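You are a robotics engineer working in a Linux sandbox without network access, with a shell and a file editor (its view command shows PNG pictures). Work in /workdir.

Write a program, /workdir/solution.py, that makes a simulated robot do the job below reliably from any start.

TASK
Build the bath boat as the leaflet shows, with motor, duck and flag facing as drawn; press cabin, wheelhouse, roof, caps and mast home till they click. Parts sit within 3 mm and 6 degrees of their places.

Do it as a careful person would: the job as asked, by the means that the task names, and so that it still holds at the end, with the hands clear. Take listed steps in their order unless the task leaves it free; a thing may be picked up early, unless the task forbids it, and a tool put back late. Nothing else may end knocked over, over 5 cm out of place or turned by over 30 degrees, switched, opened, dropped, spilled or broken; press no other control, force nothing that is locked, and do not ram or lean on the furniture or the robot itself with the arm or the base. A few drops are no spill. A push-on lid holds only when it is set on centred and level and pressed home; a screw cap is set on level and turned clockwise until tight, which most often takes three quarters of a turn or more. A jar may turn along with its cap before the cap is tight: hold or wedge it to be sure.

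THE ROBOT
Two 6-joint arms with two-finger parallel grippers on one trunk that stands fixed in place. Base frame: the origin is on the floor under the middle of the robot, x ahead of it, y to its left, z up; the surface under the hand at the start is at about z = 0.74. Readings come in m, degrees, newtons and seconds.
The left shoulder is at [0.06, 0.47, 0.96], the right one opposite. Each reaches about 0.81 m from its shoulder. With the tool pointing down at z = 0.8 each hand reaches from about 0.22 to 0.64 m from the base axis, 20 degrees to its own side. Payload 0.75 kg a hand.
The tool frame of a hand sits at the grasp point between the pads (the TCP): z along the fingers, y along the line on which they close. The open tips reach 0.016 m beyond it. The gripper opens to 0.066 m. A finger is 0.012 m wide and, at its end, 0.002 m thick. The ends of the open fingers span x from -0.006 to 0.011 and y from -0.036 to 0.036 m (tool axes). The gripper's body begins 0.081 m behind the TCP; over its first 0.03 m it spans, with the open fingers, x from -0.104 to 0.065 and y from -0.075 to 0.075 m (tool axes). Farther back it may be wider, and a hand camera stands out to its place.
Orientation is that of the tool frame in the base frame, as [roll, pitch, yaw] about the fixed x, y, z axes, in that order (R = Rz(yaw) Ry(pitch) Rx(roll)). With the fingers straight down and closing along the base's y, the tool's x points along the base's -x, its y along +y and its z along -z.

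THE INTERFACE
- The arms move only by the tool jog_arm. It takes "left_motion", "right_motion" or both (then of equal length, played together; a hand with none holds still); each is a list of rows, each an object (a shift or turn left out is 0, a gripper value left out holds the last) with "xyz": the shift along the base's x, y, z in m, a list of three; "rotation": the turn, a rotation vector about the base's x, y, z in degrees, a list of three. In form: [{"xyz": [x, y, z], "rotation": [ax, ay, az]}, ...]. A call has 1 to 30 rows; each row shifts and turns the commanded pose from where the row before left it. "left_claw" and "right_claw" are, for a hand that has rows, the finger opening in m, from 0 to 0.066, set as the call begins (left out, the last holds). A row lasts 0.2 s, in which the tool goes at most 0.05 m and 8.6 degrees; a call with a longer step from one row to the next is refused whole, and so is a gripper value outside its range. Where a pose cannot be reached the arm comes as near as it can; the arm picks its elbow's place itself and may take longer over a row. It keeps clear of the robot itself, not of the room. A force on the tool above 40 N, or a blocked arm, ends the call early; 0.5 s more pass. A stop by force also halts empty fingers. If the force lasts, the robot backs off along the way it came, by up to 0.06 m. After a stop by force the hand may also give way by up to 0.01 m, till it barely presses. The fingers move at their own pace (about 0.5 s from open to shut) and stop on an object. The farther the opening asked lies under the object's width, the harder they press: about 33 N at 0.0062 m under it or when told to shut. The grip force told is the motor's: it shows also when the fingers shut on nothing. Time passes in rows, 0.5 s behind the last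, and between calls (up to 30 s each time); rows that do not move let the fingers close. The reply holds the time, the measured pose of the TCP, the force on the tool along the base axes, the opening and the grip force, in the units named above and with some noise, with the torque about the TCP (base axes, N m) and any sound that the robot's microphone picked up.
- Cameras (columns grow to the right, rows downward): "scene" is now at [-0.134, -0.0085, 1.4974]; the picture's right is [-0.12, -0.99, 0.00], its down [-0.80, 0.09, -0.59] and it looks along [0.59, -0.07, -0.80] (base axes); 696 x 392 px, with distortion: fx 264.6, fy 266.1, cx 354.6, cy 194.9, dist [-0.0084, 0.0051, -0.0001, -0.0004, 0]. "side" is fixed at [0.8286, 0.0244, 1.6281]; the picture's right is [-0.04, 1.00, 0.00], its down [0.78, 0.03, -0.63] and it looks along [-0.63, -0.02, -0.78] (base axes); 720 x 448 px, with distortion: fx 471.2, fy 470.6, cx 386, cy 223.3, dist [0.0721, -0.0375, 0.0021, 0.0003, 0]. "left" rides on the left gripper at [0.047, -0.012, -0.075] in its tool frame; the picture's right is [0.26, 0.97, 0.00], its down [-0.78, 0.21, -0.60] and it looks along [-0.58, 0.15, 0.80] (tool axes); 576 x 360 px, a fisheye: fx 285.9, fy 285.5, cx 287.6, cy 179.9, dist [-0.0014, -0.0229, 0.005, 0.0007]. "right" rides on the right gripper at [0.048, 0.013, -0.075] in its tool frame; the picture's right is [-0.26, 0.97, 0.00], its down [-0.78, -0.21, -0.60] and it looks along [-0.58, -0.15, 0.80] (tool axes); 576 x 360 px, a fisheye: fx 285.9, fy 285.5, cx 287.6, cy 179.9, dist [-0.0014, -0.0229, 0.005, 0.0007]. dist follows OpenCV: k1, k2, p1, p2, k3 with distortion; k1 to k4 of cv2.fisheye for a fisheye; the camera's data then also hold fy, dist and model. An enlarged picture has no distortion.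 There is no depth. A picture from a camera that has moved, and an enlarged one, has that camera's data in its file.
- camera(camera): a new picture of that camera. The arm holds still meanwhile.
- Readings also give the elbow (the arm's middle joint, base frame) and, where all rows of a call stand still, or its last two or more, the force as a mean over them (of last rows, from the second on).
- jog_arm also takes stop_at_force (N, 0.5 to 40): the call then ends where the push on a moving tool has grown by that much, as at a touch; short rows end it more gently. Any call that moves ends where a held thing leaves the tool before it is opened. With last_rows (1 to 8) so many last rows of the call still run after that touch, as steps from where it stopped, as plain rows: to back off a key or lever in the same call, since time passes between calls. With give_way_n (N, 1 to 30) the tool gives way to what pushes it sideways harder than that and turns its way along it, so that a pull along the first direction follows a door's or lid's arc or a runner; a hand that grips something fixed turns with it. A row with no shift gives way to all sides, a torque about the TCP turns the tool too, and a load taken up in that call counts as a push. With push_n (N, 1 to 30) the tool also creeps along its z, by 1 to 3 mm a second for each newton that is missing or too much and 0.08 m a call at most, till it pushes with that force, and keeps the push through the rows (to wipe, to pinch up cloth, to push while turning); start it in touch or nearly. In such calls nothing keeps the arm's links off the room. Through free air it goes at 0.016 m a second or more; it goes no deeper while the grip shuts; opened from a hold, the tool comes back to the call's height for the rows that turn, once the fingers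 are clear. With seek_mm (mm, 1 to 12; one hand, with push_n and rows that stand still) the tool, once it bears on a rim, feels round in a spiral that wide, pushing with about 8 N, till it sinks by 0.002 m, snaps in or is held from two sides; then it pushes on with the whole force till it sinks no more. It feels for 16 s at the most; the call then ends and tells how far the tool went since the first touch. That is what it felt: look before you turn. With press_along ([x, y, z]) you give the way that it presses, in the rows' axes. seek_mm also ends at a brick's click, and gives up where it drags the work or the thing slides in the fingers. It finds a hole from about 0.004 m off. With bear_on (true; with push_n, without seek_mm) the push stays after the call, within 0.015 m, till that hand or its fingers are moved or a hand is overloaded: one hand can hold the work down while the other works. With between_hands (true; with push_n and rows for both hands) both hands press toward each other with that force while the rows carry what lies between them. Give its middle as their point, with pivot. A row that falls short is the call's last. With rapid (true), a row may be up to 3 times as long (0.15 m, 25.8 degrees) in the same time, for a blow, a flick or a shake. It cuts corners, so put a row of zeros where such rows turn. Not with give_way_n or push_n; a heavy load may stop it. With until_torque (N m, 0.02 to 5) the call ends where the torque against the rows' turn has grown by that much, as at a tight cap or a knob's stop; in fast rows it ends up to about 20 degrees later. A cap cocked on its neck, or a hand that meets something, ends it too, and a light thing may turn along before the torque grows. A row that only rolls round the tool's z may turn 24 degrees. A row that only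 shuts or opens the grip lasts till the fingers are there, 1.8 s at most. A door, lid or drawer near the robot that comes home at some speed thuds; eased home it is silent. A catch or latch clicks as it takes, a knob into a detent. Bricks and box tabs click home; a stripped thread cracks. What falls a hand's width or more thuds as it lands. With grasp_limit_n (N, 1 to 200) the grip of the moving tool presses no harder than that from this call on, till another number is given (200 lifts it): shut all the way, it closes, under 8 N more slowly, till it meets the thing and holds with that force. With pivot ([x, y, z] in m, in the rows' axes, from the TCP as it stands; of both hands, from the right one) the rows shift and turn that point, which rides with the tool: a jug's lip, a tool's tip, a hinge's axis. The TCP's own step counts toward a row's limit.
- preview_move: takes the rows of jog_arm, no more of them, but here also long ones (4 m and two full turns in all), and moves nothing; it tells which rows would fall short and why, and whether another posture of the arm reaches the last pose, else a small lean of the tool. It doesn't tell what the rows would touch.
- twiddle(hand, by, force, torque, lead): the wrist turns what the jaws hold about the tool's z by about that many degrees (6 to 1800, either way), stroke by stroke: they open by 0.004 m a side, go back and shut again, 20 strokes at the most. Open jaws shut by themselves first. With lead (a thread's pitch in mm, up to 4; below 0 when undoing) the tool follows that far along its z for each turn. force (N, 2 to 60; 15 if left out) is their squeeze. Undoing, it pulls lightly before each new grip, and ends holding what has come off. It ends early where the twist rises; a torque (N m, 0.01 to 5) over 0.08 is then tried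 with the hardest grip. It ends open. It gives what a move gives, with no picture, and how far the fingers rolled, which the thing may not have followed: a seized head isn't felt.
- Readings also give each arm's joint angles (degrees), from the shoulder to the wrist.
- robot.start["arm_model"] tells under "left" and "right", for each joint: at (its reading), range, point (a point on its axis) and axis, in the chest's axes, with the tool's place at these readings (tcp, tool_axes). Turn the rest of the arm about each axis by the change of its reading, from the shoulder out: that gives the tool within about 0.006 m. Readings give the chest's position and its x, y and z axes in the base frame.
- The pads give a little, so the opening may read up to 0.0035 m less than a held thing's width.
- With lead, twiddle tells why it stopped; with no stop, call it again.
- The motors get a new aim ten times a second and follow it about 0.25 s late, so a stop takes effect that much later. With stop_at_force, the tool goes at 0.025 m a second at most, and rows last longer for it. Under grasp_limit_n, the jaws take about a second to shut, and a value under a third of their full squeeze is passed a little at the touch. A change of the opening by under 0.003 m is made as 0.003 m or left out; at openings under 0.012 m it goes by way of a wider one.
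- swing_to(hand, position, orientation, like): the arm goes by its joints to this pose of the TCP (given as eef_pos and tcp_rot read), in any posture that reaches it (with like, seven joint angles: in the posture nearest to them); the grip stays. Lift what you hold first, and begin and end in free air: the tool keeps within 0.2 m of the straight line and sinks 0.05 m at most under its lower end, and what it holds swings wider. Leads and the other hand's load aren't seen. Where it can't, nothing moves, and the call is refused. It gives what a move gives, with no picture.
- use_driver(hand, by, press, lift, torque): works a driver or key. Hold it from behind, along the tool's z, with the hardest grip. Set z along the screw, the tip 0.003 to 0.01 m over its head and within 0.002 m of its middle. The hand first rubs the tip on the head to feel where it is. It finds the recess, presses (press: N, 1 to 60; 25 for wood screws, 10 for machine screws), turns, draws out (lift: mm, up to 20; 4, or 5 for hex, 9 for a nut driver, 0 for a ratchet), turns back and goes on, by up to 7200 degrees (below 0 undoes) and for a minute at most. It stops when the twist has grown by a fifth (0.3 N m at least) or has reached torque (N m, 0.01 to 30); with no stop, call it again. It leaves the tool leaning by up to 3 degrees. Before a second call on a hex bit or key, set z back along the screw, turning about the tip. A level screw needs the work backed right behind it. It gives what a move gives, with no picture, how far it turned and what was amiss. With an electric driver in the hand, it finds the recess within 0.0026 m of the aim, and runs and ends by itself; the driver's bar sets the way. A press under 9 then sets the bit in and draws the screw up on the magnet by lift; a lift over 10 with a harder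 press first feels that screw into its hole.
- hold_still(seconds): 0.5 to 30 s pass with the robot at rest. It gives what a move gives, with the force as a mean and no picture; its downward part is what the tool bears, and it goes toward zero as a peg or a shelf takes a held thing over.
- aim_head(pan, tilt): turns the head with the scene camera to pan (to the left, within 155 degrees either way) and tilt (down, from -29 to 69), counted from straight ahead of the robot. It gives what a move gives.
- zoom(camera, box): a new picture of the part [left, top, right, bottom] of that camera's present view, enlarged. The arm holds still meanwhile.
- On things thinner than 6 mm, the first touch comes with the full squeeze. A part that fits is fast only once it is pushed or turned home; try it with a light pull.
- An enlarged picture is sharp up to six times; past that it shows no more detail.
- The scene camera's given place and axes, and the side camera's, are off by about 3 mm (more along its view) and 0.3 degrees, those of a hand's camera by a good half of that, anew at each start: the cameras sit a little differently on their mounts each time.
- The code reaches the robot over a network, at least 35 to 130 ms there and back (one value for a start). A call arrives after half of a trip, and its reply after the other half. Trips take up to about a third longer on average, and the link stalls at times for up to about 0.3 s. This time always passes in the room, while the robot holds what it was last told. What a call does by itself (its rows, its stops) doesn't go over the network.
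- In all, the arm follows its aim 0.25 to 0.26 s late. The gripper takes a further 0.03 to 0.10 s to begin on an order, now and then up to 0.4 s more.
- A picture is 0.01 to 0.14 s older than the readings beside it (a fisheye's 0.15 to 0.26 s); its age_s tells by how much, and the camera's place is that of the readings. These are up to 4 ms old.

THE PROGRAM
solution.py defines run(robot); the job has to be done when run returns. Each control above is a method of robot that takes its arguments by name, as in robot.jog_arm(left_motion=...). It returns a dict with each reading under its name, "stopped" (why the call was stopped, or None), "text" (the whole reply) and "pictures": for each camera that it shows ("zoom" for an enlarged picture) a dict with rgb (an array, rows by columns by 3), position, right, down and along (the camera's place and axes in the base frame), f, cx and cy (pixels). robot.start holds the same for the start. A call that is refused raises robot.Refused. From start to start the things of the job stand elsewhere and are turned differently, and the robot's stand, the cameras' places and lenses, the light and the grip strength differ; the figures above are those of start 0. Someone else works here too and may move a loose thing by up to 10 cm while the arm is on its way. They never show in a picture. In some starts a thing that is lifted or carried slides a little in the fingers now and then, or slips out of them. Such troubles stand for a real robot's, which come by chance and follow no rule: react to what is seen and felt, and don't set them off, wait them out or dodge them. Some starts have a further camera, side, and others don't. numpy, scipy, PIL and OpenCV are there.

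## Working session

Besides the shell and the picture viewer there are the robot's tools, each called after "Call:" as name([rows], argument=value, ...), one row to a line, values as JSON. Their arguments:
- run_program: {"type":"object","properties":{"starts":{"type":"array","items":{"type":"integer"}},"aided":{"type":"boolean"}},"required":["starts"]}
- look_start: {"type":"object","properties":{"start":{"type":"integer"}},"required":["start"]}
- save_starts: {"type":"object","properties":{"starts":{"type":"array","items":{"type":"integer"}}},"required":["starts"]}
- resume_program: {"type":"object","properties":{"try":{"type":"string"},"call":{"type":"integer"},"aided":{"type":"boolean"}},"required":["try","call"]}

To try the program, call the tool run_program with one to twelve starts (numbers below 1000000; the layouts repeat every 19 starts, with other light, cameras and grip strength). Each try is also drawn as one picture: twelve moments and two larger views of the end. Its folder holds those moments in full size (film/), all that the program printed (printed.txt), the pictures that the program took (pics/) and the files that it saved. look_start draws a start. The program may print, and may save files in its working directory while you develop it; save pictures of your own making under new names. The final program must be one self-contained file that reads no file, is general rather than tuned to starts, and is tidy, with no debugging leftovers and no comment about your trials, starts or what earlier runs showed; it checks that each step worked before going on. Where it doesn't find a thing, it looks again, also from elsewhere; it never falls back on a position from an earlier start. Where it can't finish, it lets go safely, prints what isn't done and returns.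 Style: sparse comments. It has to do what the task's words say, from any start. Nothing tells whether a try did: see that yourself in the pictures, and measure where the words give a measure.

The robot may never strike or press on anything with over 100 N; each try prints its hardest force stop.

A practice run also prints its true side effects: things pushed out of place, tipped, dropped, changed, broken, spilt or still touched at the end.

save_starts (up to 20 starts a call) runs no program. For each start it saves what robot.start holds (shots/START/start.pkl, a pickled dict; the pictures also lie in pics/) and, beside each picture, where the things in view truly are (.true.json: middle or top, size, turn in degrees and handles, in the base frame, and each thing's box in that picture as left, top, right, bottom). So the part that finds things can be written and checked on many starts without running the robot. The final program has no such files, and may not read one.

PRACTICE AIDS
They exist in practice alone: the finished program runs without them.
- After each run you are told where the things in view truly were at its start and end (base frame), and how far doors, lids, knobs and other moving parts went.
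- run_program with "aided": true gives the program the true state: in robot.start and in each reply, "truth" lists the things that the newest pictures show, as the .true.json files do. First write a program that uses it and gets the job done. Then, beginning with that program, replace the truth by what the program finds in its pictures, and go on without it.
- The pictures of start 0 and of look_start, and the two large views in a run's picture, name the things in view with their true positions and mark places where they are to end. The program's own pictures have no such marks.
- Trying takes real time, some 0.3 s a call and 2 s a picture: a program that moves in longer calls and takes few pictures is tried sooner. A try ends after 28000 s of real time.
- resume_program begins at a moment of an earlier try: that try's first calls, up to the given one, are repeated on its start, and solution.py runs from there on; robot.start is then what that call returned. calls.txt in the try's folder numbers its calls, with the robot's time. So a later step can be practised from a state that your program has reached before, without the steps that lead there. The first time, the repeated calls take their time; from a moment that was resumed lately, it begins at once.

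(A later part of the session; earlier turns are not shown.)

View /workdir/t.png

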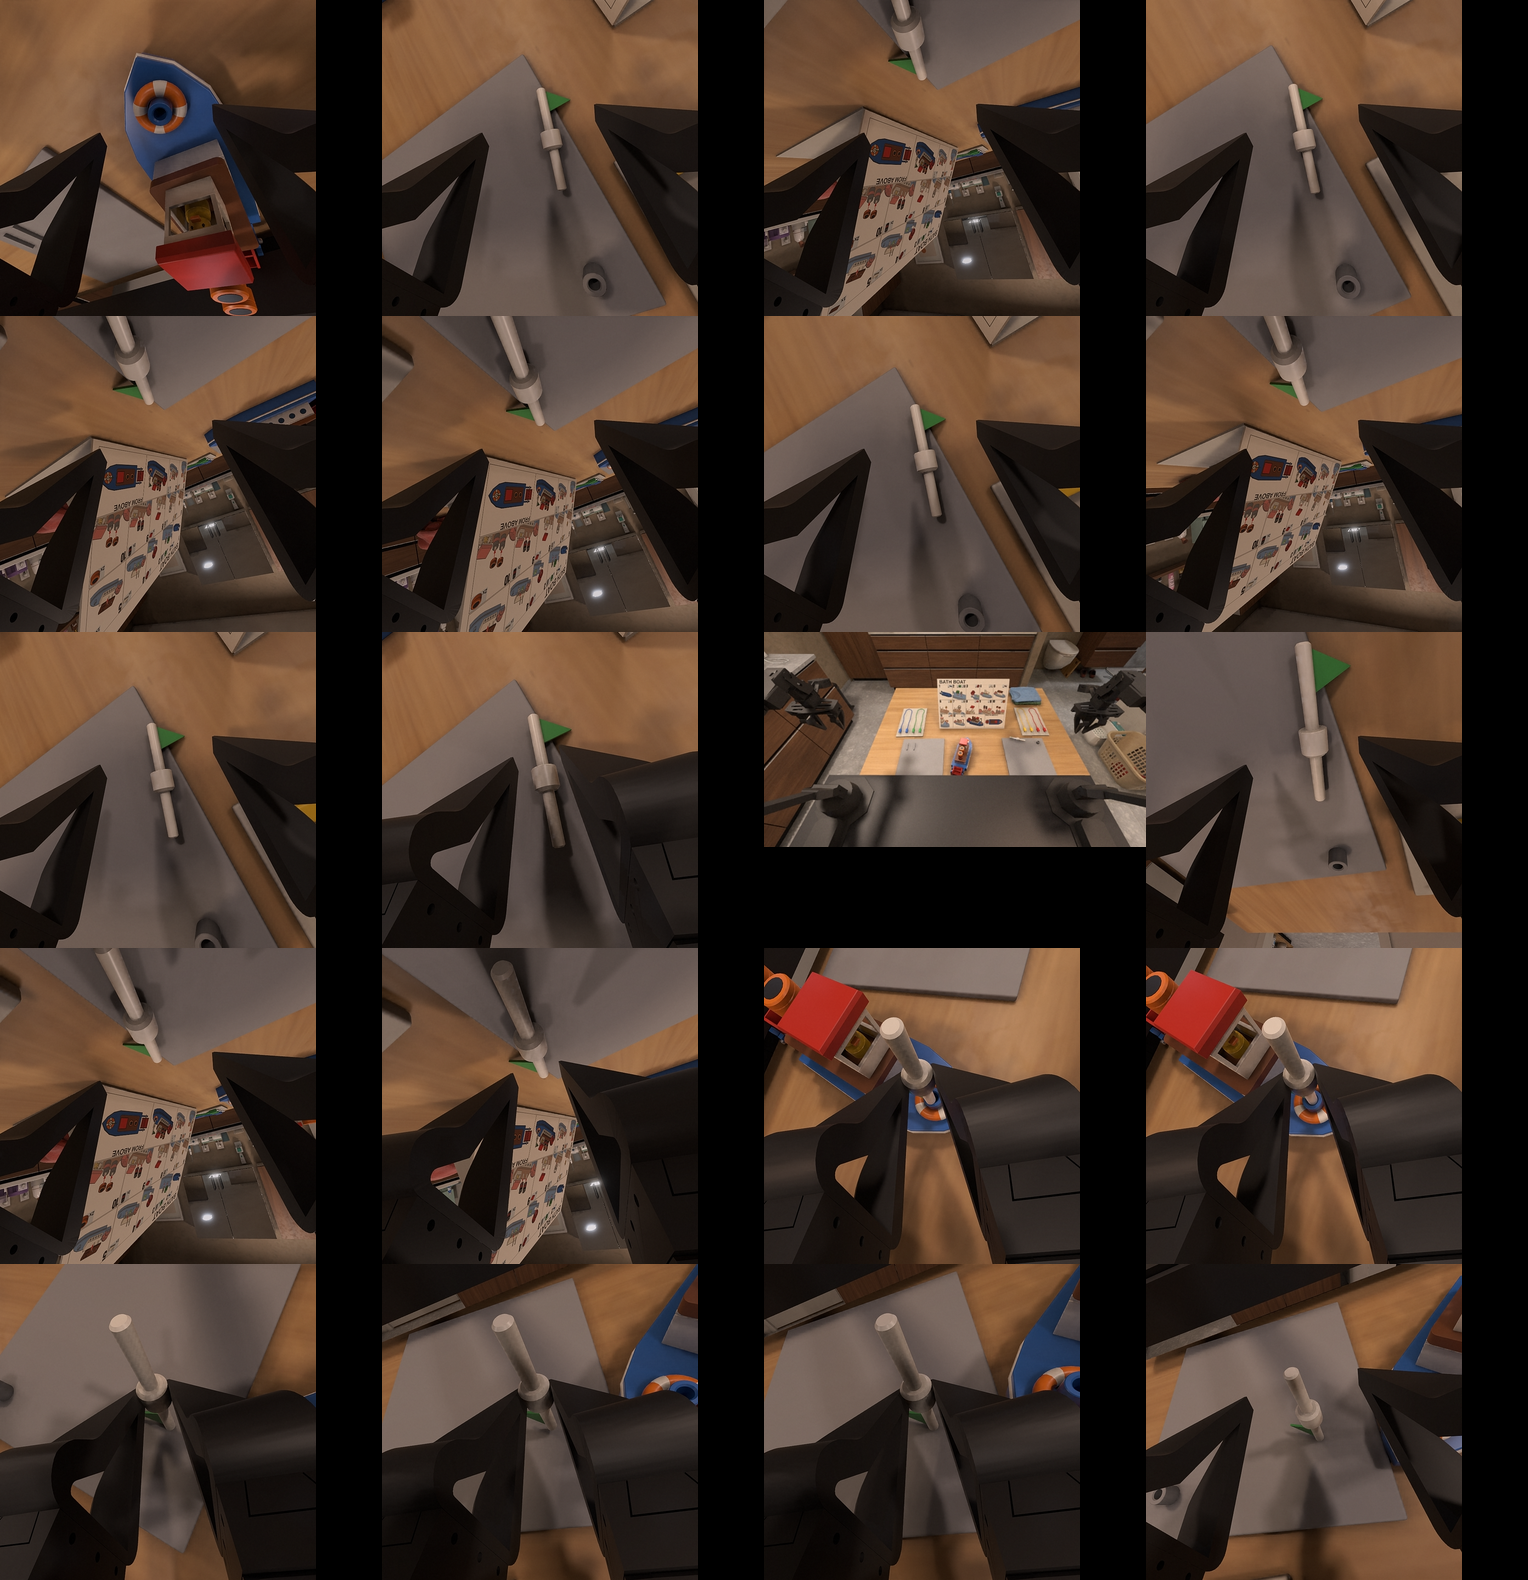

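```bash
cd /workdir && P=runs/042_start109/pics; python3 mont.py t.png 3 0.9 $P/{825,838,841,845,851,861}_zoom.png; grep -n "MAST" src/*.py | cut -c1-200; grep -n "def mast" -A22 src/c_parts.py
```

```text
src/c_parts.py:258:MAST = Kind("mast", mast_shape(), WHITE,
src/c_parts.py:285:         Seat(RING, HULL, (90.4, 0, 30), 16), Seat(MAST, HULL, (90.4, 0, 30), 16, True)]
src/o_eyes.py:5:SEARCH_ORDER = (HULL, DECK, WHEEL, CABIN, ROOF, MOTOR, CAP, CAP, RING, DUCK, MAST, WHEELHOUSE, FUNNEL, FUNNEL, BALLAST)
src/o_eyes.py:209:        if lies_flat and (upright or thing.kind not in (DUCK, MAST)):
src/o_eyes.py:293:            if not thing.sure or (wanted and not (thing is arm.held and thing.kind is MAST)):
src/p_job.py:72:        downs = [] if kind is MAST else [kind.rests[0]]
src/p_job.py:79:        if kind is MAST:
src/p_job.py:253:            if part.kind in (DUCK, MAST):
111:def mast_shape():
112-    flag = np.array([[-3.6, 70.4], [-3.6, 90], [-28.1, 80]])
113-    s = Shape().lathe([(0, 0), (2.6, 0), (3.9, 1.2), (3.9, 38), (8.5, 38), (8.5, 52), (3.9, 52),
114-                       (3.9, 91.4), (3.3, 92), (0, 92)], WHITE, n=20)
115-    return s.prism([(flag, -0.85), (flag, 0.85)], GREEN, pose(R=rx(90 * DEG)))
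116-
117-
118-def board_shape(rails):
119-    s = Shape().box(-135, 135, -125, 125, 0, 8, GREY)
120-    if rails:
121-        return s.box(50, 100, 88, 92, 8, 14, GREY).box(50, 100, 48, 52, 8, 14, GREY)
122-    return s.lathe([(8.5, 8), (8.5, 24), (4.5, 24), (4.5, 8)], GREY, pose([93, -86, 0]), n=16)
123-
124-
125-def tray_shape():
126-    s = Shape().box(-130, 130, -84, 84, 0, 8, WHITE)
127-    for y in (-63, -21, 21, 63):
128-        s.box(-103, -72, y - 7, y + 7, 8, 20, ANY)
129-    return s
130-
131-
132-def leaflet_shape():
133-    return Shape().prism([(rect(0, 3, -210, 210), z) for z in range(0, 298, 27)], WHITE, pose([0, 0, 1.5], ry(30 * DEG)))
```

View /workdir/t.png

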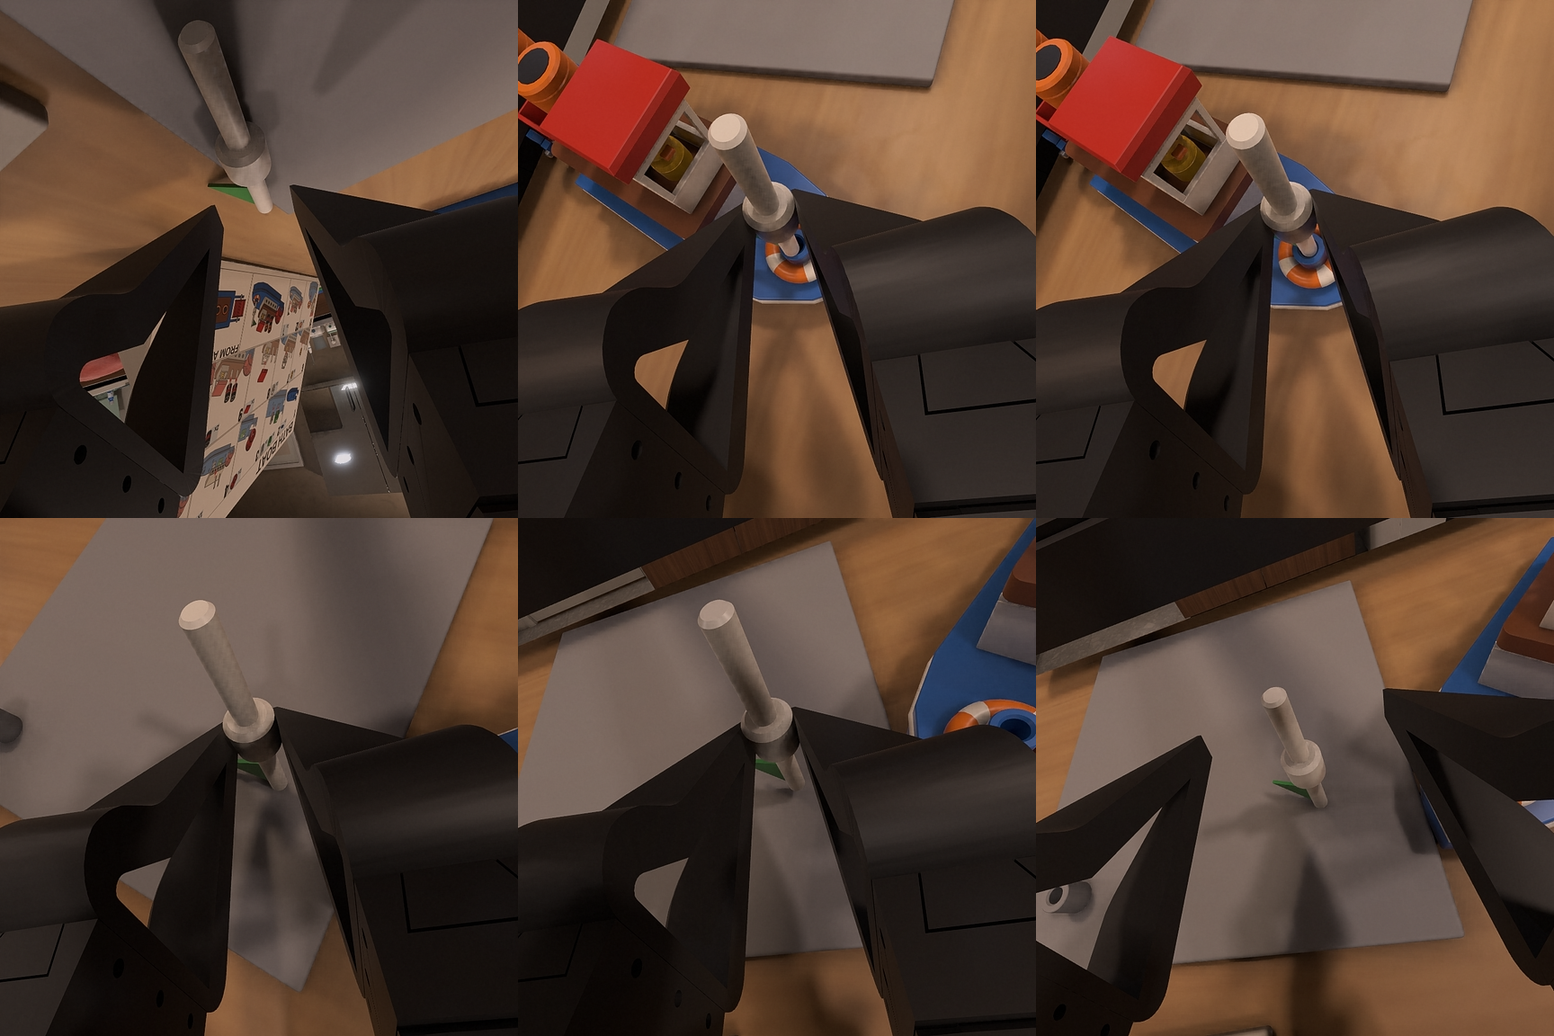

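```bash
cd /workdir && sed -n 1,335p src/o_eyes.py
```

```text
# ---------------------------------------------------------------- keeping track of the things

SEARCH_ORDER = (HULL, DECK, WHEEL, CABIN, ROOF, MOTOR, CAP, CAP, RING, DUCK, MAST, WHEELHOUSE, FUNNEL, FUNNEL, BALLAST)


def model_doubt(sight, size):
    """How far a fit may be off for the shapes being a little wrong: most along the line of sight."""
    along, shape = np.outer(unit(sight), unit(sight)), 0.12 * MM / size
    shift = (0.1 * MM + 0.001 * norm(sight)) ** 2 * np.eye(3) + (norm(sight) * (0.002 + shape)) ** 2 * along
    return block_diag(shift, (0.1 * DEG + shape) ** 2 * np.eye(3))


def in_line(view, body, others):
    """Those of the others that may hide part of a body."""
    eye = view.T[:3, 3]
    sight, size = middle(*body) - eye, body[0].radius
    hiding = []
    for shape, T in others:
        other = middle(shape, T) - eye
        cones = sum(math.asin(min(1, r / norm(v))) for r, v in ((size, sight), (shape.radius, other)))
        if shape in FINGERS.values() or (angle(sight, other) < cones and norm(other) - shape.radius < norm(sight) + size):
            hiding.append((shape, T))
    return hiding


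def visible_share(view, bodies, hiding):
    uv, z = view.project(apply(bodies[0][1], surface(bodies[0][0], 6)))
    inside = float((view.holds(uv) & (z > 0.02)).mean())
    if inside < 0.03:
        return 0.0
    alone, amid = (len(Drawing(view, bodies + others, len(bodies), 40).inside(9999)[0]) for others in ([], hiding))
    return inside * amid / max(alone, 1)


def support(body, views, standing):
    """How well a body suits all the pictures that would show it; each comes with the fingers that are in it."""
    merits = []
    for view, fingers in views:
        others = in_line(view, body, standing + fingers)
        if (not fingers or norm(middle(*body) - view.T[:3, 3]) < 0.4) and visible_share(view, [body], others) > 0.6:
            guess = best_shift(view.reduced(1.5), [body], others, 12)[1][0][1]
            fit = Fit(view, [body], doubts(6, 3, 5, 8), others, 6, guess)
            merits.append(fit.edges + PAINT_WEIGHT * min(fit.paint, 0.5) - 0.4)
            view.cache.clear()
    return (sum(merits) - 0.12) / (len(merits) + 1)


def convincing(fit):
    return fit.length >= 30 and fit.edges > 0.3 and (fit.score > 0.36 or fit.edges > 0.35)


def refuted(fit):
    return fit.length >= 30 and fit.edges < (0.24 if fit.paint < -0.8 else 0.15)


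class Bench:
    """The two arms and the things on the table, as far as the cameras have shown them."""

    def __init__(self, robot):
        self.robot, self.belief = robot, Belief()
        self.arms = [Arm(robot, self.belief, name) for name in ("left", "right")]
        self.things = [Thing(self.belief, kind) for kind in SEARCH_ORDER]
        self.hull, self.furniture, self.boards = self.things[0], [(STAND, np.eye(4))], []
        self.caution, self.given_up, self.uneasy = 20, [], False

    @property
    def fixtures(self):
        return self.furniture + [board.body for board in self.boards]

    def bodies(self, *without):
        held = [arm.held for arm in self.arms]
        return self.fixtures + [t.body for t in self.things if t.placed and t not in without and t not in held]

    def relief(self, *without):
        return Relief(self.bodies(*without))

    def group(self, thing):
        """A thing and all that is built firmly onto it; the deck has play on its posts."""
        firm = [t for t in self.things if t.parent is thing and t.built and t.kind is not DECK]
        return [thing] + [member for t in firm for member in self.group(t)]

    def inside(self, P):
        return self.between_boards.find_simplex(P[..., :2]) >= 0

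    def park(self, arm):
        if not arm.parked:
            goal = pose([0.25, 0.46 * arm.side, 1.08], DOWN)
            arm.fly(goal, self.relief() if self.boards else Relief([(STAND, np.eye(4)), (UNSEEN, np.eye(4))]), self.caution)
            arm.parked = True

    def fly(self, arm, goal, descent=0.0):
        self.park(self.arms[arm is self.arms[0]])
        arm.fly(goal, self.relief(), self.caution, descent)

    def overview(self, pan=0):
        """A sharp picture of the table from the head, with the arms out of the way."""
        for arm in self.arms:
            self.park(arm)
        self.robot.aim_head(pan=pan, tilt=52)
        whole = View(self.robot.camera(camera="scene")["pictures"]["scene"])
        uv = whole.project(np.array(list(itertools.product((0.18, 0.72), (-0.62, 0.62), (0.74, 0.8)))))[0]
        tile = whole.size // 6
        low, high = np.maximum(uv.min(0), 0), np.minimum(uv.max(0), whole.size) - tile
        xs, ys = (np.linspace(a, b, math.ceil((b - a) / (n - 3)) + 1).astype(int) for a, b, n in zip(low, high, tile))
        boxes = [[int(v) for v in (x, y, x + tile[0], y + tile[1])] for y in ys for x in xs]
        return View(stitched([self.robot.zoom(camera="scene", box=box)["pictures"]["zoom"] for box in boxes]))

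    def survey(self):
        for pan in (0, 12, -12):
            view = self.overview(pan)
            self.search(view, self.hull, region(0.17, 0.56, -0.62, 0.62))
            fits = [find(view, kind, self.bodies(), region(0.17, 0.5, *sorted((0.1 * side, 0.55 * side))), 3)
                    for kind, side in zip(BOARDS, (1, -1))]
            if all(found and found[0].edges > 0.2 for found in fits):
                break
        else:
            raise Trouble("the parts boards are not in sight")
        for kind, (fit, *_) in zip(BOARDS, fits):
            self.boards.append(Thing(self.belief, kind))
            self.boards[-1].reset(pose([*fit.T[:2, 3], TABLE], rz(heading(fit.T))), doubts(4, 0.1, 0.02, 1))
        self.centre = np.mean([board.T[:3, 3] for board in self.boards], 0)
        self.between_boards = Delaunay(np.vstack([apply(board.T, board.shape.convex)[:, :2] for board in self.boards]))
        for kind, offset in ((LEAFLET, (0.3, 0, 0)), (TRAY, (0.29, 0.4, 0)), (TRAY, (0.29, -0.4, 0))):
            T = fit_near(view, kind, self.centre + offset, self.bodies()).T
            self.furniture.append((kind.shape, pose([*T[:2, 3], TABLE], rz(heading(T)))))
        for thing in self.things:
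            if not thing.known:
                self.search(view, thing, self.near_boards(0.0))
        self.tour(view, 0.03)

    def near_boards(self, more):
        x, y, _ = self.centre
        return region(max(0.17, x - 0.14 - more), x + 0.21 + more, y - 0.53 - more, y + 0.53 + more)

    def sought(self, thing):
        """What to look for, which is a thing with all that it carries, and the other things that stand about."""
        kind, load = thing.kind, [t for t in self.things if t.rides_on(thing)]
        if load:
            kind = Kind(kind.name, merged([(t.shape, inv(thing.T) @ t.T) for t in [thing, *load]]), kind.paint, kind.grips)
        return kind, [t.body for t in self.things if t.known and t is not thing and t not in load]

    def search(self, view, thing, allowed):
        kind, standing = self.sought(thing)
        fingers = [finger.body for arm in self.arms for finger in arm.fingers]
        for fit in find(view, kind, self.fixtures + standing + fingers, allowed, wrong=thing.wrong)[:1]:
            if fit.score > 0.4 and fit.edges > 0.25:
                self.put_at(thing, fit.T)

    def weigh(self, views, thing, allowed):
        """Puts a thing where several pictures agree best that it is."""
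        kind, standing = self.sought(thing)
        poses = []
        for view, fingers in views:
            poses += [fit.T for fit in find(view, kind, self.fixtures + standing + fingers, allowed)[:3] if fit.edges > 0.25]
            view.cache.clear()
        if thing.known:
            poses = [thing.T] + [T for T in poses if norm(middle(thing.shape, T) - thing.middle) > 0.015]
        supports = [support((kind.shape, T), views, standing + self.furniture[:1])
                    - 0.08 * mistakes(kind.shape, T, thing.wrong) for T in poses]
        if poses and max(supports) > (max(supports[0] + 0.03, -0.02) if thing.known else -0.08):
            self.put_at(thing, poses[np.argmax(supports)])

    def put_at(self, thing, T):
        if thing is self.hull:
            thing.reset(pose([*T[:2, 3], TABLE], rz(heading(T))), doubts(5, 3, 0.5, 3))
        else:
            thing.reset(T, doubts(5, 4, 6, 6))
        thing.known = thing.placed = True
        thing.rested = thing.sure = False
        thing.facing = 0.0
        self.rest(thing)

    def lose(self, thing):
        if not thing.sure:
            thing.wrong.append(thing.middle)
        thing.hand_over(None)
        thing.known = False

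    def rest(self, thing):
        """Takes in that a loose thing touches the ground and does not sink into it."""
        if thing.parent:
            return
        margin = 0.001
        if self.boards:
            H = min(self.boards, key=lambda board: norm(board.middle - thing.middle)).relative_to(thing)[:2]
            margin += math.sqrt(np.diag(H @ self.belief.P @ H.T).max())
        if not thing.rested:
            self.settle(thing, margin)
        points = apply(thing.T, thing.shape.convex)
        sunk = (ground(points, self.fixtures, -2 * margin) - points[:, 2]).max()
        if sunk > 0.0012:
            thing.loosen(doubts(0.3, 0.5, 1, 0) * (sunk / MM) ** 2)
            self.belief.observe(thing.relative_to(None)[2:3], np.array([sunk]), [0.3 * MM])

    def settle(self, thing, margin):
        """A thing lies flat where it can; else its lowest point is on the ground. Boards' edges are known within margin."""
        T, H, P = thing.T, thing.relative_to(None), self.belief.P
        points = apply(T, thing.shape.convex)
        heights = np.array([ground(points, self.fixtures, grown) for grown in (-margin, margin)])
        flat = levelled(thing.kind, -T[2, :3])
        upright = abs(flat[2]) > 0.5
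        axes = np.array([unit(np.cross(T[:3, 2], EZ))] if thing.kind.rolls and not upright else [EX, EY])
        turn = axes @ rotvec(align(T[:3, :3] @ flat, -EZ))
        wobble = math.sqrt(np.diag(axes @ H[3:] @ P @ H[3:].T @ axes.T).max())
        even = np.ptp(heights) == 0 or thing is self.hull
        lies_flat = norm(turn) < 15 * DEG if even else norm(turn) < 2.5 * DEG and wobble < 1.2 * DEG
        if lies_flat and (upright or thing.kind not in (DUCK, MAST)):
            height = TABLE if thing is self.hull else heights.max()
            rise = height + ((thing.shape.convex - thing.shape.middle) @ flat).max() - thing.middle[2]
            rows, residual = np.vstack([H[2], axes @ H[3:]]), np.r_[rise, turn]
            spread = np.array([0.25 * MM] + [0.1 * DEG + 0.1 * MM / thing.shape.radius] * len(axes))
        elif even or (wobble < 2 * DEG and norm(turn) > 4 * DEG):
            k = points[:, 2].argmin()
            if np.ptp(heights[:, k]) > 0 and points[k, 2] > TABLE + 0.004:
                return
            rows = (lever(points[k] - thing.middle) @ H)[2:3]
            residual, spread = heights[:1, k] - points[k, 2], np.array([0.5 * MM + wobble * thing.shape.radius / 2])
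        else:
            return
        if np.all(residual ** 2 < 12 * (np.diag(rows @ P @ rows.T) + 4 * spread ** 2)):
            self.belief.observe(rows, residual, spread)
            thing.rested = len(rows) > 1 or wobble < DEG

    def track(self, view, camera, group, hiding, beat=0.0):
        """Fits a rigid group to a hand's picture and, if that convinces, takes it into the belief."""
        rough = None
        while True:
            view.T, bodies = camera.T, [t.body for t in group]
            others = in_line(view, bodies[0], [t.body for t in hiding])
            centre = middle(*bodies[0])
            H = lever(centre) @ (group[0].jacobian() - camera.jacobian())
            doubt = H @ self.belief.P @ H.T + model_doubt(centre - view.T[:3, 3], bodies[0][0].radius)
            outline = Drawing(view, bodies + others, len(bodies), 60).outline(60)
            if len(outline.P) < 12:
                return rough
            J = sensitivity(view, *outline.locate(view), centre)
            reach, guess = 6 if rough else 2.5 * math.sqrt(np.percentile(((J @ doubt) * J).sum(1), 80)), None
            if reach > 16:
                small = view.reduced(min(reach / 16, 8))
                guess = best_shift(small, bodies, others, 18)[1][0][1]
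                reach = min(reach, 4 * view.f / small.f + 6)
            fit = Fit(view, bodies, doubt, others, max(reach, 6), guess)
            fit.taken = convincing(fit) and fit.edges > beat and fit.change @ fit.prior @ fit.change < 60
            if not fit.taken:
                return rough or fit
            final = rough or (guess is None and norm(fit.change[:3]) < 2 * MM and norm(fit.change[3:]) < 2 * DEG)
            self.belief.absorb(H, doubt, fit, final)
            if final:
                return fit
            rough = fit

    def hiding(self, arm, group):
        elsewhere = [other.held for other in self.arms if other is not arm]
        return arm.fingers + [t for t in self.things if t.known and t not in group + elsewhere]

    def look(self, arm, *focus):
        """Takes a picture with a hand's camera and follows up the things in it. Returns those that were recognised."""
        self.view = view = arm.photo()
        eye, seen = view.T[:3, 3], []
        if not arm.held and arm.width > 0.06 and self.caution:
            self.track(view, arm.camera, arm.fingers, [])
        near = [t for t in self.things if t.known and norm(t.middle - eye) < 0.3 + t.shape.radius
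                and (t in focus or not t.parent or (t.kind is DECK and t.built))]
        for thing in sorted(near, key=lambda t: (t.parent is not None, t in focus and t is not self.hull,
                                                 -t.shape.radius / norm(t.middle - eye))):
            if thing.known and self.follow_up(view, arm, thing, thing in focus):
                seen.append(thing)
                self.rest(thing)
        for board in self.boards if seen and self.caution else ():
            if norm(board.middle - eye) < 0.35:
                self.track(view, arm.camera, [board], self.hiding(arm, []))
        for thing in seen:
            self.rest(thing)
        return seen

    def follow_up(self, view, arm, thing, wanted):
        """Brings a thing's pose up to date; one that is plainly not there counts as lost."""
        view.T, group = arm.camera.T, self.group(thing)
        hiding = self.hiding(arm, group)
        share = visible_share(view, [t.body for t in group], in_line(view, thing.body, [t.body for t in hiding]))
        fit = share > (0.04 if wanted or thing is self.hull else 0.5) and self.track(view, arm.camera, group, hiding)
        if not fit:
            return False
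        plain = share > (0.25 if wanted or thing is self.hull else 0.75)
        if not fit.taken and (wanted or (plain and (refuted(fit) or convincing(fit)))):
            fit = self.find_again(view, arm, thing, fit) or fit
        thing.doubted = plain and not fit.taken and refuted(fit)
        if thing.doubted and not thing.built and thing is not arm.held:
            self.lose(thing)
        if fit.taken and share > 0.7 and not thing.built:
            if not thing.sure or (wanted and not (thing is arm.held and thing.kind is MAST)):
                self.check_twins(view, arm, thing, fit.others)
            if thing.kind is DUCK:
                self.check_facing(view, arm, thing, fit.others)
        return fit.taken

    def find_again(self, view, arm, thing, first):
        """Looks more widely round the place where a thing was expected."""
        group, held = self.group(thing), thing is arm.held
        hiding, beat = self.hiding(arm, group), 0.0 if convincing(first) else first.edges + 0.08
        if thing is self.hull:
            strays = [] if held else [doubts(6, 0.3, 0.3, 3), doubts(20, 0.3, 0.3, 10)]
        elif held:
            strays = [np.diag(np.square([4 * MM, MM, 4 * MM, 4 * DEG, 14 * DEG, 4 * DEG]))]
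        else:
            strays = [doubts(1.5, 0.5, 0.5, 3) if thing.built else doubts(4, 3, 5, 8)]
        for doubt in strays:
            before = self.belief.P.copy()
            thing.loosen(doubt)
            fit = self.track(view, arm.camera, group, hiding, beat)
            if fit and fit.taken:
                thing.rested = False
                return fit
            self.belief.P = before
        if thing is self.hull or thing.built:
            return None
        view.T, others = arm.camera.T, [t.body for t in hiding]
        if held:
            fit = fit_in_hand(view, thing.body, arm.tool.T, first.others)
            if convincing(fit) and fit.edges > first.edges + 0.12:
                return self.turn_to(view, arm, thing, fit.T)
        else:
            fit = fit_near(view, thing.kind, thing.middle, self.fixtures + others)
            if fit.edges > max(0.4, beat) and fit.score > 0.5 and apart(thing.shape, fit.T, others):
                self.put_at(thing, fit.T)
                return self.track(view, arm.camera, group, hiding)
        return None

    def turn_to(self, view, arm, thing, T):
        thing.local, thing.rested = thing.local @ inv(thing.T) @ T, False
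        thing.loosen(doubts(1.5, 1.5, 4, 8))
        return self.track(view, arm.camera, [thing], self.hiding(arm, [thing]))
```

```bash
cd /workdir && sed -n 368,412p src/o_eyes.py; cat src/e_fit.py; sed -n 256,285p src/c_parts.py; grep -n "class Kind" -A22 src/c_parts.py
```

```text
    def tour(self, overview, more):
        """Each hand looks over its side of the table, which tells how it truly sits and settles doubtful things."""
        spots = ((0.0, 0.0, 1.0), (0.1, 0.2, 2.6), (0.1, 0.42, 0.8), (-0.04, 0.4, -1.2), (-0.04, 0.2, 0.0))
        views, seen = [(overview, [])], []
        overview.cache.clear()
        for arm, (x, y, turn) in itertools.product(self.arms, spots):
            target = self.centre + [x, y * arm.side, 0] if y or not self.hull.known else self.hull.middle
            T, cost = self.vantage(arm, target, 0.27, -turn * arm.side)
            if np.isfinite(cost) and not arm.held:
                self.fly(arm, T)
                arm.grip(WIDE)
                seen += self.look(arm)
                self.view.T, self.view.cache = arm.camera.T, {}
                views.append((self.view, [finger.body for finger in arm.fingers]))
        for thing in self.things:
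            if not (thing.known and (thing.parent or thing.sure or (seen.count(thing) > 1 and not thing.wrong))):
                self.weigh(views, thing, self.near_boards(more))

    def review(self, view):
        """Loose parts that the head's picture does not show at their places count as lost."""
        standing = [t for t in self.things if t.known and not any(t is arm.held for arm in self.arms)]
        for thing in standing:
            if not thing.parent and thing is not self.hull:
                others = in_line(view, thing.body, [t.body for t in standing if t is not thing]) + self.furniture[:1]
                guess = best_shift(view.reduced(1.5), [thing.body], others, 12)[1][0][1]
                fit = Fit(view, [thing.body], doubts(8, 2, 3, 4), others, 6, guess)
                if fit.score < 0.36 and visible_share(view, [thing.body], others) > 0.6:
                    self.lose(thing)

    def locate(self, *wanted):
        """Looks for lost things from the head and, where one of the wanted stays in doubt, with the hands."""
        if self.uneasy or any(not t.known and (t in wanted or t not in self.given_up) for t in self.things):
            view, self.uneasy = self.overview(), False
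            self.review(view)
            lost = [t for t in self.things if not t.known]
            for thing in lost:
                self.search(view, thing, self.near_boards(0.1))
            if any(t in lost and (t.wrong or not t.known) for t in wanted):
                self.tour(view, 0.1)
        self.given_up = [t for t in self.things if not t.known]
        for thing in wanted:
            if not thing.known:
                thing.wrong = []
                raise Trouble(f"the {thing.name} is not in sight")

def edge_candidates(view, uv, across, reach, colours=None, keep=4):
    """The likeliest edges along each point's normal: their offsets in pixels and their weights."""
    steps = np.arange(-reach - 3, reach + 4, dtype=float)
    line = uv[:, None] + across[:, None] * steps[:, None]
    side = across[:, None, ::-1] * [1.3, -1.3]
    a, b = view.sample(view.smooth, line + side), view.sample(view.smooth, line - side)
    profile = (a + b + view.sample(view.smooth, line)) / 3
    rise = np.linalg.norm(profile[:, 2:] - profile[:, :-2], axis=2) / 2
    drift = np.linalg.norm((a - b)[:, 1:-1], axis=2) / 2.6
    before, here, after = rise[:, 1:-3], rise[:, 2:-2], rise[:, 3:-1]
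    floor = 2.2 * view.noise() + 0.5
    weight = here ** 2 / (here ** 2 + floor ** 2) * (here / (here + 6)) ** 0.5
    weight *= (here ** 2 / (here ** 2 + drift[:, 2:-2] ** 2 + 1e-6)) ** 4
    weight *= (here >= before) & (here > after) & view.holds(line[:, 3:-3], 1)
    if colours is not None:
        weight *= colour_agreement(view, line, colours)
    offset = steps[3:-3] + 0.5 * (before - after) / np.minimum(before - 2 * here + after, -1e-6)
    best = np.argsort(-weight, 1)[:, :keep]
    weight = np.take_along_axis(weight, best, 1)
    return np.where(weight > 0, np.take_along_axis(offset, best, 1), 0), weight


def sensitivity(view, P, uv, z, across, pivot):
    """Pixels along each normal per shift and turn of the bodies about the pivot."""
    n = np.c_[across, -(across * (uv - view.centre)).sum(1) / view.f] * (view.f / z)[:, None]
    n = n @ view.T[:3, :3].T
    return np.c_[n, np.cross(P - pivot, n)]


def best_shift(view, bodies, others, reach):
    """The shift in the picture, within reach pixels, at which edges and paints suit these bodies best.

    Returns its score and the bodies turned about the camera to lie there."""
    drawing = Drawing(view, bodies + others, len(bodies), 70)
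    outline = drawing.outline(90)
    if len(outline.P) < 15:
        return -9.0, bodies
    _, uv, _, across = outline.locate(view)
    spots, paints = drawing.inside(70)
    steps = np.arange(-reach, reach + 1)

    def around(image, uv):
        x, y = (np.clip(np.round(uv[:, k, None]).astype(int) + steps, 0, view.size[k] - 1) for k in (0, 1))
        return image.take(y[:, :, None] * view.size[0] + x[:, None, :])

    doubled = (across[:, 0] - 1j * across[:, 1]) ** 2
    score = np.einsum("nyx,n->yx", around(view.grain(), uv), doubled.astype(np.complex64)).real / len(uv)
    score += PAINT_WEIGHT * colour_odds().take(around(view.bins(), spots) + paints[:, None, None] * BINS ** 3).mean(0)
    y, x = np.unravel_index(score.argmax(), score.shape)
    M = about(view.T[:3, 3] / MM, align(view.ray(uv.mean(0)), view.ray(uv.mean(0) + steps[[x, y]])))
    return float(score.max()), [(s, M @ T) for s, T in bodies]


class Fit:
    """Moves a group of bodies, as one, until their outline lies on the picture's edges.

    doubt is how far off they may be: a covariance of three shifts and three turns about the first one's middle."""

    def __init__(self, view, bodies, doubt, others=(), reach=8, guess=None, count=300):
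        self.start, self.others = bodies, list(others)
        self.pivot = middle(*bodies[0])
        self.prior = np.linalg.inv(doubt)
        self.change, self.information = np.zeros(6), np.zeros((6, 6))
        self.edges, self.paint, self.length = 0.0, -4.0, 0
        if guess is not None:
            shape, T = bodies[0]
            self.change = np.r_[middle(shape, guess) - self.pivot, gap(T, guess)[3:]]
        rounds = [(view.reduced(k), 5, count // 2) for k in (8, 4, 4, 2) if reach > 3.5 * k]
        rounds += [(view, r, count) for r in (6, 3)[reach < 5:]]
        if all(self.step(*r) for r in rounds):
            spots, paints = self.drawing.inside(1500)
            self.paint = float(colour_odds()[paints, colour_bin(view.smooth[spots[:, 1], spots[:, 0]])].mean())

    @property
    def score(self):
        return self.edges + PAINT_WEIGHT * self.paint

    @property
    def bodies(self):
        M = pose(self.pivot + self.change[:3], rot(self.change[3:])) @ pose(-self.pivot)
        return [(s, M @ T) for s, T in self.start]

    @property
    def T(self):
        return self.bodies[0][1]

    def step(self, view, reach, count):
        self.drawing = Drawing(view, self.bodies + self.others, len(self.start), 130 if reach > 4 else 260)
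        self.outline = o = self.drawing.outline(count)
        self.length = len(o.P)
        if self.length < 12:
            self.edges = 0.0
            return False
        P, uv, z, across = o.locate(view)
        offset, weight = edge_candidates(view, uv, across, reach, o.colours)
        J = sensitivity(view, P, uv, z, across, self.pivot + self.change[:3])
        trust = np.where(o.alone.all(1), 1.0, 0.5) * min(1.0, 60 / len(P))
        x = np.zeros(6)
        for blur in np.geomspace(reach * 0.55, max(0.6, reach * 0.13), 9):
            near = weight * np.exp(-0.5 * ((offset - (J @ x)[:, None]) / blur) ** 2)
            total = near.sum(1) + 1e-9
            target = (near * offset).sum(1) / total
            w = trust * total / (total + 0.12) / blur ** 2
            self.information = J.T @ (J * w[:, None])
            x = np.linalg.solve(self.information + self.prior, J.T @ (w * target) - self.prior @ self.change)
        self.change = np.r_[self.change[:3] + x[:3], rotvec(rot(x[3:]) @ rot(self.change[3:]))]
        self.J, self.weights, self.residual = J, w, target - J @ x
        matched = (weight * np.exp(-0.5 * ((offset - (J @ x)[:, None]) / 0.9) ** 2)).max(1)
        plain = np.where(o.colours[:, 0] == o.colours[:, 1], 0.5, 1.0) * trust
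        self.edges = float(matched @ plain / plain.sum())
        return True
RING = Kind("life ring", ring_shape(), ORANGE, all_round(5, 36.4) + all_round(6.3, 36.4, cost=1.0),
            [(0, 0)], (4, 24), True, spins(30, 60))
MAST = Kind("mast", mast_shape(), WHITE,
            all_round(45, 17) + [grip for z in (27, 61) for grip in all_round(z, 7.8, builds=False, cost=1.0)],
            [(90, a) for a in (80, 110, 250, 280)], twins=spins(*range(40, 360, 40)))
BOARDS = [Kind("board", board_shape(rails), GREY) for rails in (True, False)]
TRAY = Kind("cable tray", tray_shape(), WHITE)
LEAFLET = Kind("leaflet", leaflet_shape(), WHITE)


class Seat:
    """Where a part belongs on its mate, and whether it clicks.

    Heights above that: entry, where it first touches; caught, where it is surely in; clear, where it has room.
    play: how far it can slide there across the boat."""

    def __init__(self, kind, mate, place, entry, clicks=False, R=None, clear=0, bite=2.8, play=0):
        self.kind, self.mate, self.local, self.clicks = kind, mate, pose(np.multiply(place, MM), R), clicks
        self.entry, self.caught, self.clear, self.play = np.multiply([entry, entry - bite, max(entry, clear), play], MM)


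WHEEL_SEAT = Seat(WHEEL, HULL, (-112.5, 0, 34.1), 14, R=rx(90 * DEG), clear=38, play=4.2)
DECK_SEAT = Seat(DECK, CABIN, (0, 0, 26), 53)
DUCK_SEAT = Seat(DUCK, DECK, (34, 0, 14), 8)
STEPS = [Seat(MOTOR, HULL, (-30.1, 0, 14), 16), Seat(BALLAST, HULL, (18.2, 0, 14), 16), WHEEL_SEAT,
         Seat(CABIN, HULL, (-8, 0, 30), 7.5, True, clear=16, bite=4.3), DECK_SEAT, DUCK_SEAT,
         Seat(WHEELHOUSE, DECK, (34, 0, 8), 6, True, clear=24), Seat(ROOF, WHEELHOUSE, (0, 0, 35.6), 6.4, True),
         Seat(FUNNEL, CABIN, (-40, 0, 34), 45), Seat(FUNNEL, CABIN, (-10, 0, 34), 45),
         Seat(CAP, CABIN, (-40, 0, 70), 9.2, True), Seat(CAP, CABIN, (-10, 0, 70), 9.2, True),
         Seat(RING, HULL, (90.4, 0, 30), 16), Seat(MAST, HULL, (90.4, 0, 30), 16, True)]
204:class Kind:
205-    """rests: how it can lie, best way first. folds: turns about z in which it looks the same, and in which it fits.
206-
207-    twins: turns after which it looks nearly the same."""
208-
209-    def __init__(self, name, shape, paint, grips=(), rests=((0, 0),), folds=(1, 1), flips=False, twins=()):
210-        self.name, self.shape, self.paint, self.grips = name, shape.done(), paint, grips
211-        self.rests = [tipped(*rest) for rest in rests]
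212-        self.folds, self.twins, self.rolls = folds[0], twins, len(grips) >= 12
213-        self.fits = [pose(R=rz(2 * math.pi * k / folds[1])) for k in range(folds[1])]
214-        if flips:
215-            self.fits += [S @ about(self.shape.middle / MM, rx(math.pi)) for S in self.fits]
216-
217-
218-def spins(*degrees):
219-    return [pose(R=rz(a * DEG)) for a in degrees]
220-
221-
222-SIDES = [(90, a) for a in range(0, 360, 90)]
223-HULL = Kind("hull", hull_shape(), BLUE,
224-            [Grip([-2.4, 0, 24], EX, 21.4)] + [Grip([18.2, y, 24], EY, 32, cost=0.5) for y in (-26, 26)])
225-TOWED_HULL = Kind("hull", hull_shape(), BLUE,
226-                  [Grip([90.4, 0, 41], rz(a * DEG) @ EY, 15.6) for a in range(0, 180, 15)]
```

```bash
cd /workdir && cat runs/042_start109/pics/841_zoom.json; echo; cat src/f_find.py | sed -n 1,152p; grep -n "class View" -A30 src/d_view.py; ./mk.sh
```

```text
{"position": [0.4563, -0.0669, 0.9197], "right": [0.9179, 0.325, -0.2275], "down": [0.2747, -0.9344, -0.2268], "along": [-0.2862, 0.1457, -0.947], "f": 320.6, "cx": 286.8, "cy": 287.6, "age_s": 0.219}


# ---------------------------------------------------------------- finding things

TABLE = 0.74
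BOARD_TOP = TABLE + 0.008
FLAT = [kind.shape for kind in (*BOARDS, TRAY)]


def doubts(shift, rise, tilt, turn):
    return np.diag(np.square([shift * MM, shift * MM, rise * MM, tilt * DEG, tilt * DEG, turn * DEG]))


def region(x0, x1, y0, y1):
    return lambda P: (P[..., 0] > x0) & (P[..., 0] < x1) & (P[..., 1] > y0) & (P[..., 1] < y1)


def ground(P, bodies, grown=0.0):
    """The height of the table, or of a board on it, under these points."""
    z = np.full(P.shape[:-1], TABLE)
    for shape, T in bodies:
        if shape in FLAT:
            z[np.all(np.abs(apply(inv(T), P)[..., :2]) < shape.high[:2] + grown, -1)] = BOARD_TOP
    return z


def grounded(view, shape, T, others):
    """The pose slid along its line of sight until it touches what is under it."""
    sight = middle(shape, T) - view.T[:3, 3]
    for _ in range(2):
        P = apply(T, shape.convex)
        T = shifted(T, sight * (ground(P, others, -0.003) - P[:, 2]).max() / min(sight[2], -0.2 * norm(sight)))
    return T


def likely_places(view, kind, others, allowed, count):
    """Spots on the table where there is much of the kind's paint and edges that nothing known explains."""
    pixel = view.project(view.on_plane(view.size / 2, TABLE))[1] / view.f
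    size = np.cbrt(np.prod(kind.shape.high - kind.shape.low) * max(1.0, kind.shape.radius / 0.05))
    small = view.reduced(np.clip(size / pixel / 14, 1, 8))
    grid = np.dstack(np.meshgrid(*(np.arange(n) for n in small.size)))
    places = small.on_plane(grid, TABLE + 0.015)
    covered, lined = np.zeros((2, *grid.shape[:2]), np.uint8)
    for shape, T in others:
        uv = small.project(apply(T, shape.points))[0].clip(-5000, 5000).round().astype(np.int32)
        cv2.polylines(lined, list(uv[shape.quads]), True, 1, 6)
        for quad in uv[shape.quads] if shape not in FLAT[:2] else ():
            cv2.fillConvexPoly(covered, quad, 1)
    free = allowed(places) & (cv2.dilate(covered, np.ones((3, 3))) == 0)
    width = size / pixel * small.f / view.f
    paint = np.maximum(colour_odds()[kind.paint][small.bins()], 0) * free
    interest = cv2.GaussianBlur(paint, (0, 0), width * 0.35)
    if kind.shape.radius < 0.1:
        interest *= cv2.GaussianBlur(np.abs(small.grain()) ** 4 * (free & (lined == 0)), (0, 0), width * 0.35)
    peaks = np.flatnonzero((interest == cv2.dilate(interest, np.ones((int(width * 0.7) | 1,) * 2))) & (interest > 0.01))
    return places.reshape(-1, 3)[peaks[np.argsort(-interest.ravel()[peaks])[:count]]]


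def lying_poses(kind, place, others):
    shape = kind.shape
    round_it = level(circle(0.025, n=16), 0)
    slope = ground(place + round_it, others) @ np.cross(round_it, EZ)
    leans = [rot(unit(slope) * a * DEG) for a in (0, 15, 30)[:3 if norm(slope) > 1e-6 and shape.radius < 0.03 else 1]]
    for down in kind.rests:
        upright = abs(down[2]) > 0.99
        yaws = np.arange(0, 359 / (kind.folds if upright else 1), 6 if shape.radius > 0.1 else 15)
        for yaw, lean in itertools.product(yaws if kind.grips else range(-12, 13, 3), leans if upright else leans[:1]):
            R = lean @ rz(yaw * DEG) @ align(down, -EZ)
            height = -((shape.convex - shape.middle) @ R[2]).min()
            yield pose([*place[:2], TABLE + 0.004 + height] - R @ shape.middle, R)


def best_of(view, fit, rivals, doubt, margin=0.0):
    """The fit, or that of a rival pose if the picture clearly prefers it."""
    fits = [fit] + [Fit(view, [(fit.start[0][0], T)], doubt, fit.others, 6) for T in rivals]
    return max(fits, key=lambda f: f.edges + 0.6 * f.paint + margin * (f is fit))


def fit_near(view, kind, place, others):
    """The best fit of a kind, lying in any way, round a place."""
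    shape = kind.shape
    radius = shape.radius * view.f / view.project(place)[1]
    hiding = [(s, T) for s, T in others if s is STAND or s in FINGERS.values()
              or (s not in FLAT and norm(middle(s, T) - place) < s.radius + 1.5 * shape.radius + 0.02)]
    if shape in FLAT:
        hiding.append((BACKDROP, np.eye(4)))
    small = view.reduced(radius / (45 if shape.radius > 0.1 else 32 if shape.radius > 0.04 else 20))
    guesses = sorted((best_shift(small, [(shape, T)], hiding, 19) for T in lying_poses(kind, place, others)), key=lambda g: -g[0])
    doubt = doubts(20, 6, 0.6, 15) if shape.radius > 0.1 else doubts(20, 2, 15, 15)

    def fitted(T, reach, count):
        return Fit(view, [(shape, grounded(view, shape, T, others))], doubt, hiding, reach, count=count)

    fit = max((fitted(bodies[0][1], 3 * view.f / small.f + 3, 200) for _, bodies in guesses[:6]), key=lambda f: f.score)
    if fit.edges > 0.25:
        fit = fitted(fit.T, 8, 300)
        fit = best_of(view, fit, [fit.T @ turn for turn in kind.twins], doubt)
    return fit


def fit_in_hand(view, body, tool, others):
    """The best fit of a part that has slid or swung between the pads."""
    shape, T = body
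    small = view.reduced(shape.radius * view.f / view.project(middle(*body))[1] / 30)
    pinch = apply(tool, [PINCH, 0, 0.011]) / MM
    poses = [shifted(about(pinch, rot(tool[:3, 1] * a * DEG)) @ T, tool[:3, 2] * d * MM)
             for a in range(-40, 41, 8) for d in (-6, 0, 6)]
    guesses = sorted((best_shift(small, [(shape, P)], others, 12) for P in poses), key=lambda g: -g[0])
    return max((Fit(view, bodies, doubts(3, 3, 6, 6), others, 15) for _, bodies in guesses[:6]), key=lambda f: f.score)


def apart(shape, T, others):
    centre, thinnest = middle(shape, T), (shape.high - shape.low).min()
    return all(norm(middle(s, S) - centre) > 0.012
               and np.linalg.norm(apply(S, surface(s, 6)) - centre, axis=1).min() > min(0.35 * thinnest, 0.008)
               for s, S in others if s.radius < 0.14 and s not in FINGERS.values())


def mistakes(shape, T, wrong):
    return sum(norm(middle(shape, T) - spot) < 0.012 for spot in wrong)


def find(view, kind, others, allowed, count=10, wrong=()):
    """Fits of a kind among the allowed places, best first. wrong: spots where it was taken to be before."""
    def rank(fit):
        return fit.score - 0.3 * mistakes(kind.shape, fit.T, wrong)

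    fits = []
    for place in likely_places(view, kind, others, allowed, count):
        fit = fit_near(view, kind, place, others)
        if apart(kind.shape, fit.T, others):
            fits.append(fit)
            if fit.edges > 0.5 and rank(fit) > 0.7:
                break
    return sorted(fits, key=rank, reverse=True)


def beak_evidence(view, T, others):
    """For each turn of the duck about its axis: how well a beak there suits the picture."""
    small = view.reduced(view.f / view.project(middle(DUCK.shape, T))[1] / 2400)
    odds, evidence = colour_odds()[[ORANGE, YELLOW]][:, small.bins()], []
    for turn in DUCK_TURNS:
        drawing = Drawing(small, [(DUCK.shape, T @ turn)] + others, 1, 150)
        outline = drawing.outline(500)
        _, uv, _, across = outline.locate(small)
        x, y = uv.round().astype(int).T
        edges = (small.grain()[y, x] * (across[:, 0] - 1j * across[:, 1]) ** 2).real - 0.3
        spots, paints = drawing.inside(3000)
        orange, yellow = odds[:, spots[:, 1], spots[:, 0]]
        evidence.append(edges @ (outline.colours == ORANGE).any(1) / max(len(uv), 100)
                        + (orange - np.maximum(yellow, 0)) @ (paints == ORANGE) / max(len(spots), 1000))
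    return np.array(evidence)
10:class View:
11-    """An undistorted picture, and the pose of its camera (x right, y down, z ahead)."""
12-
13-    def __init__(self, picture, T=None, gain=None):
14-        self.rgb = np.asarray(picture["rgb"])
15-        self.f = float(picture["f"])
16-        self.centre = np.array([picture["cx"], picture["cy"]], float) - 0.5
17-        self.size = np.array(self.rgb.shape[1::-1])
18-        self.T = camera_pose(picture) if T is None else T
19-        self.gain = gain or exposure_gain(self.rgb)
20-        self.smooth = cv2.GaussianBlur(self.rgb.astype(np.float32), (0, 0), 0.8) * self.gain
21-        self.cache = {}
22-
23-    def reduced(self, k):
24-        k = 2 ** (round(2 * math.log2(max(1, k))) / 2)
25-        if k > 1 and k not in self.cache:
26-            cx, cy = (self.centre + 0.5) / k
27-            rgb = cv2.resize(self.rgb, None, fx=1 / k, fy=1 / k, interpolation=cv2.INTER_AREA)
28-            self.cache[k] = View(dict(rgb=rgb, f=self.f / k, cx=cx, cy=cy), self.T, self.gain)
29-        view = self.cache.get(k, self)
30-        view.T = self.T
31-        return view
32-
33-    def bins(self):
34-        if "bins" not in self.cache:
35-            self.cache["bins"] = colour_bin(self.smooth)
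36-        return self.cache["bins"]
37-
38-    def project(self, P):
39-        P = (P - self.T[:3, 3]) @ self.T[:3, :3]
40-        return P[..., :2] / np.maximum(P[..., 2:], 1e-3) * self.f + self.centre, P[..., 2]
```

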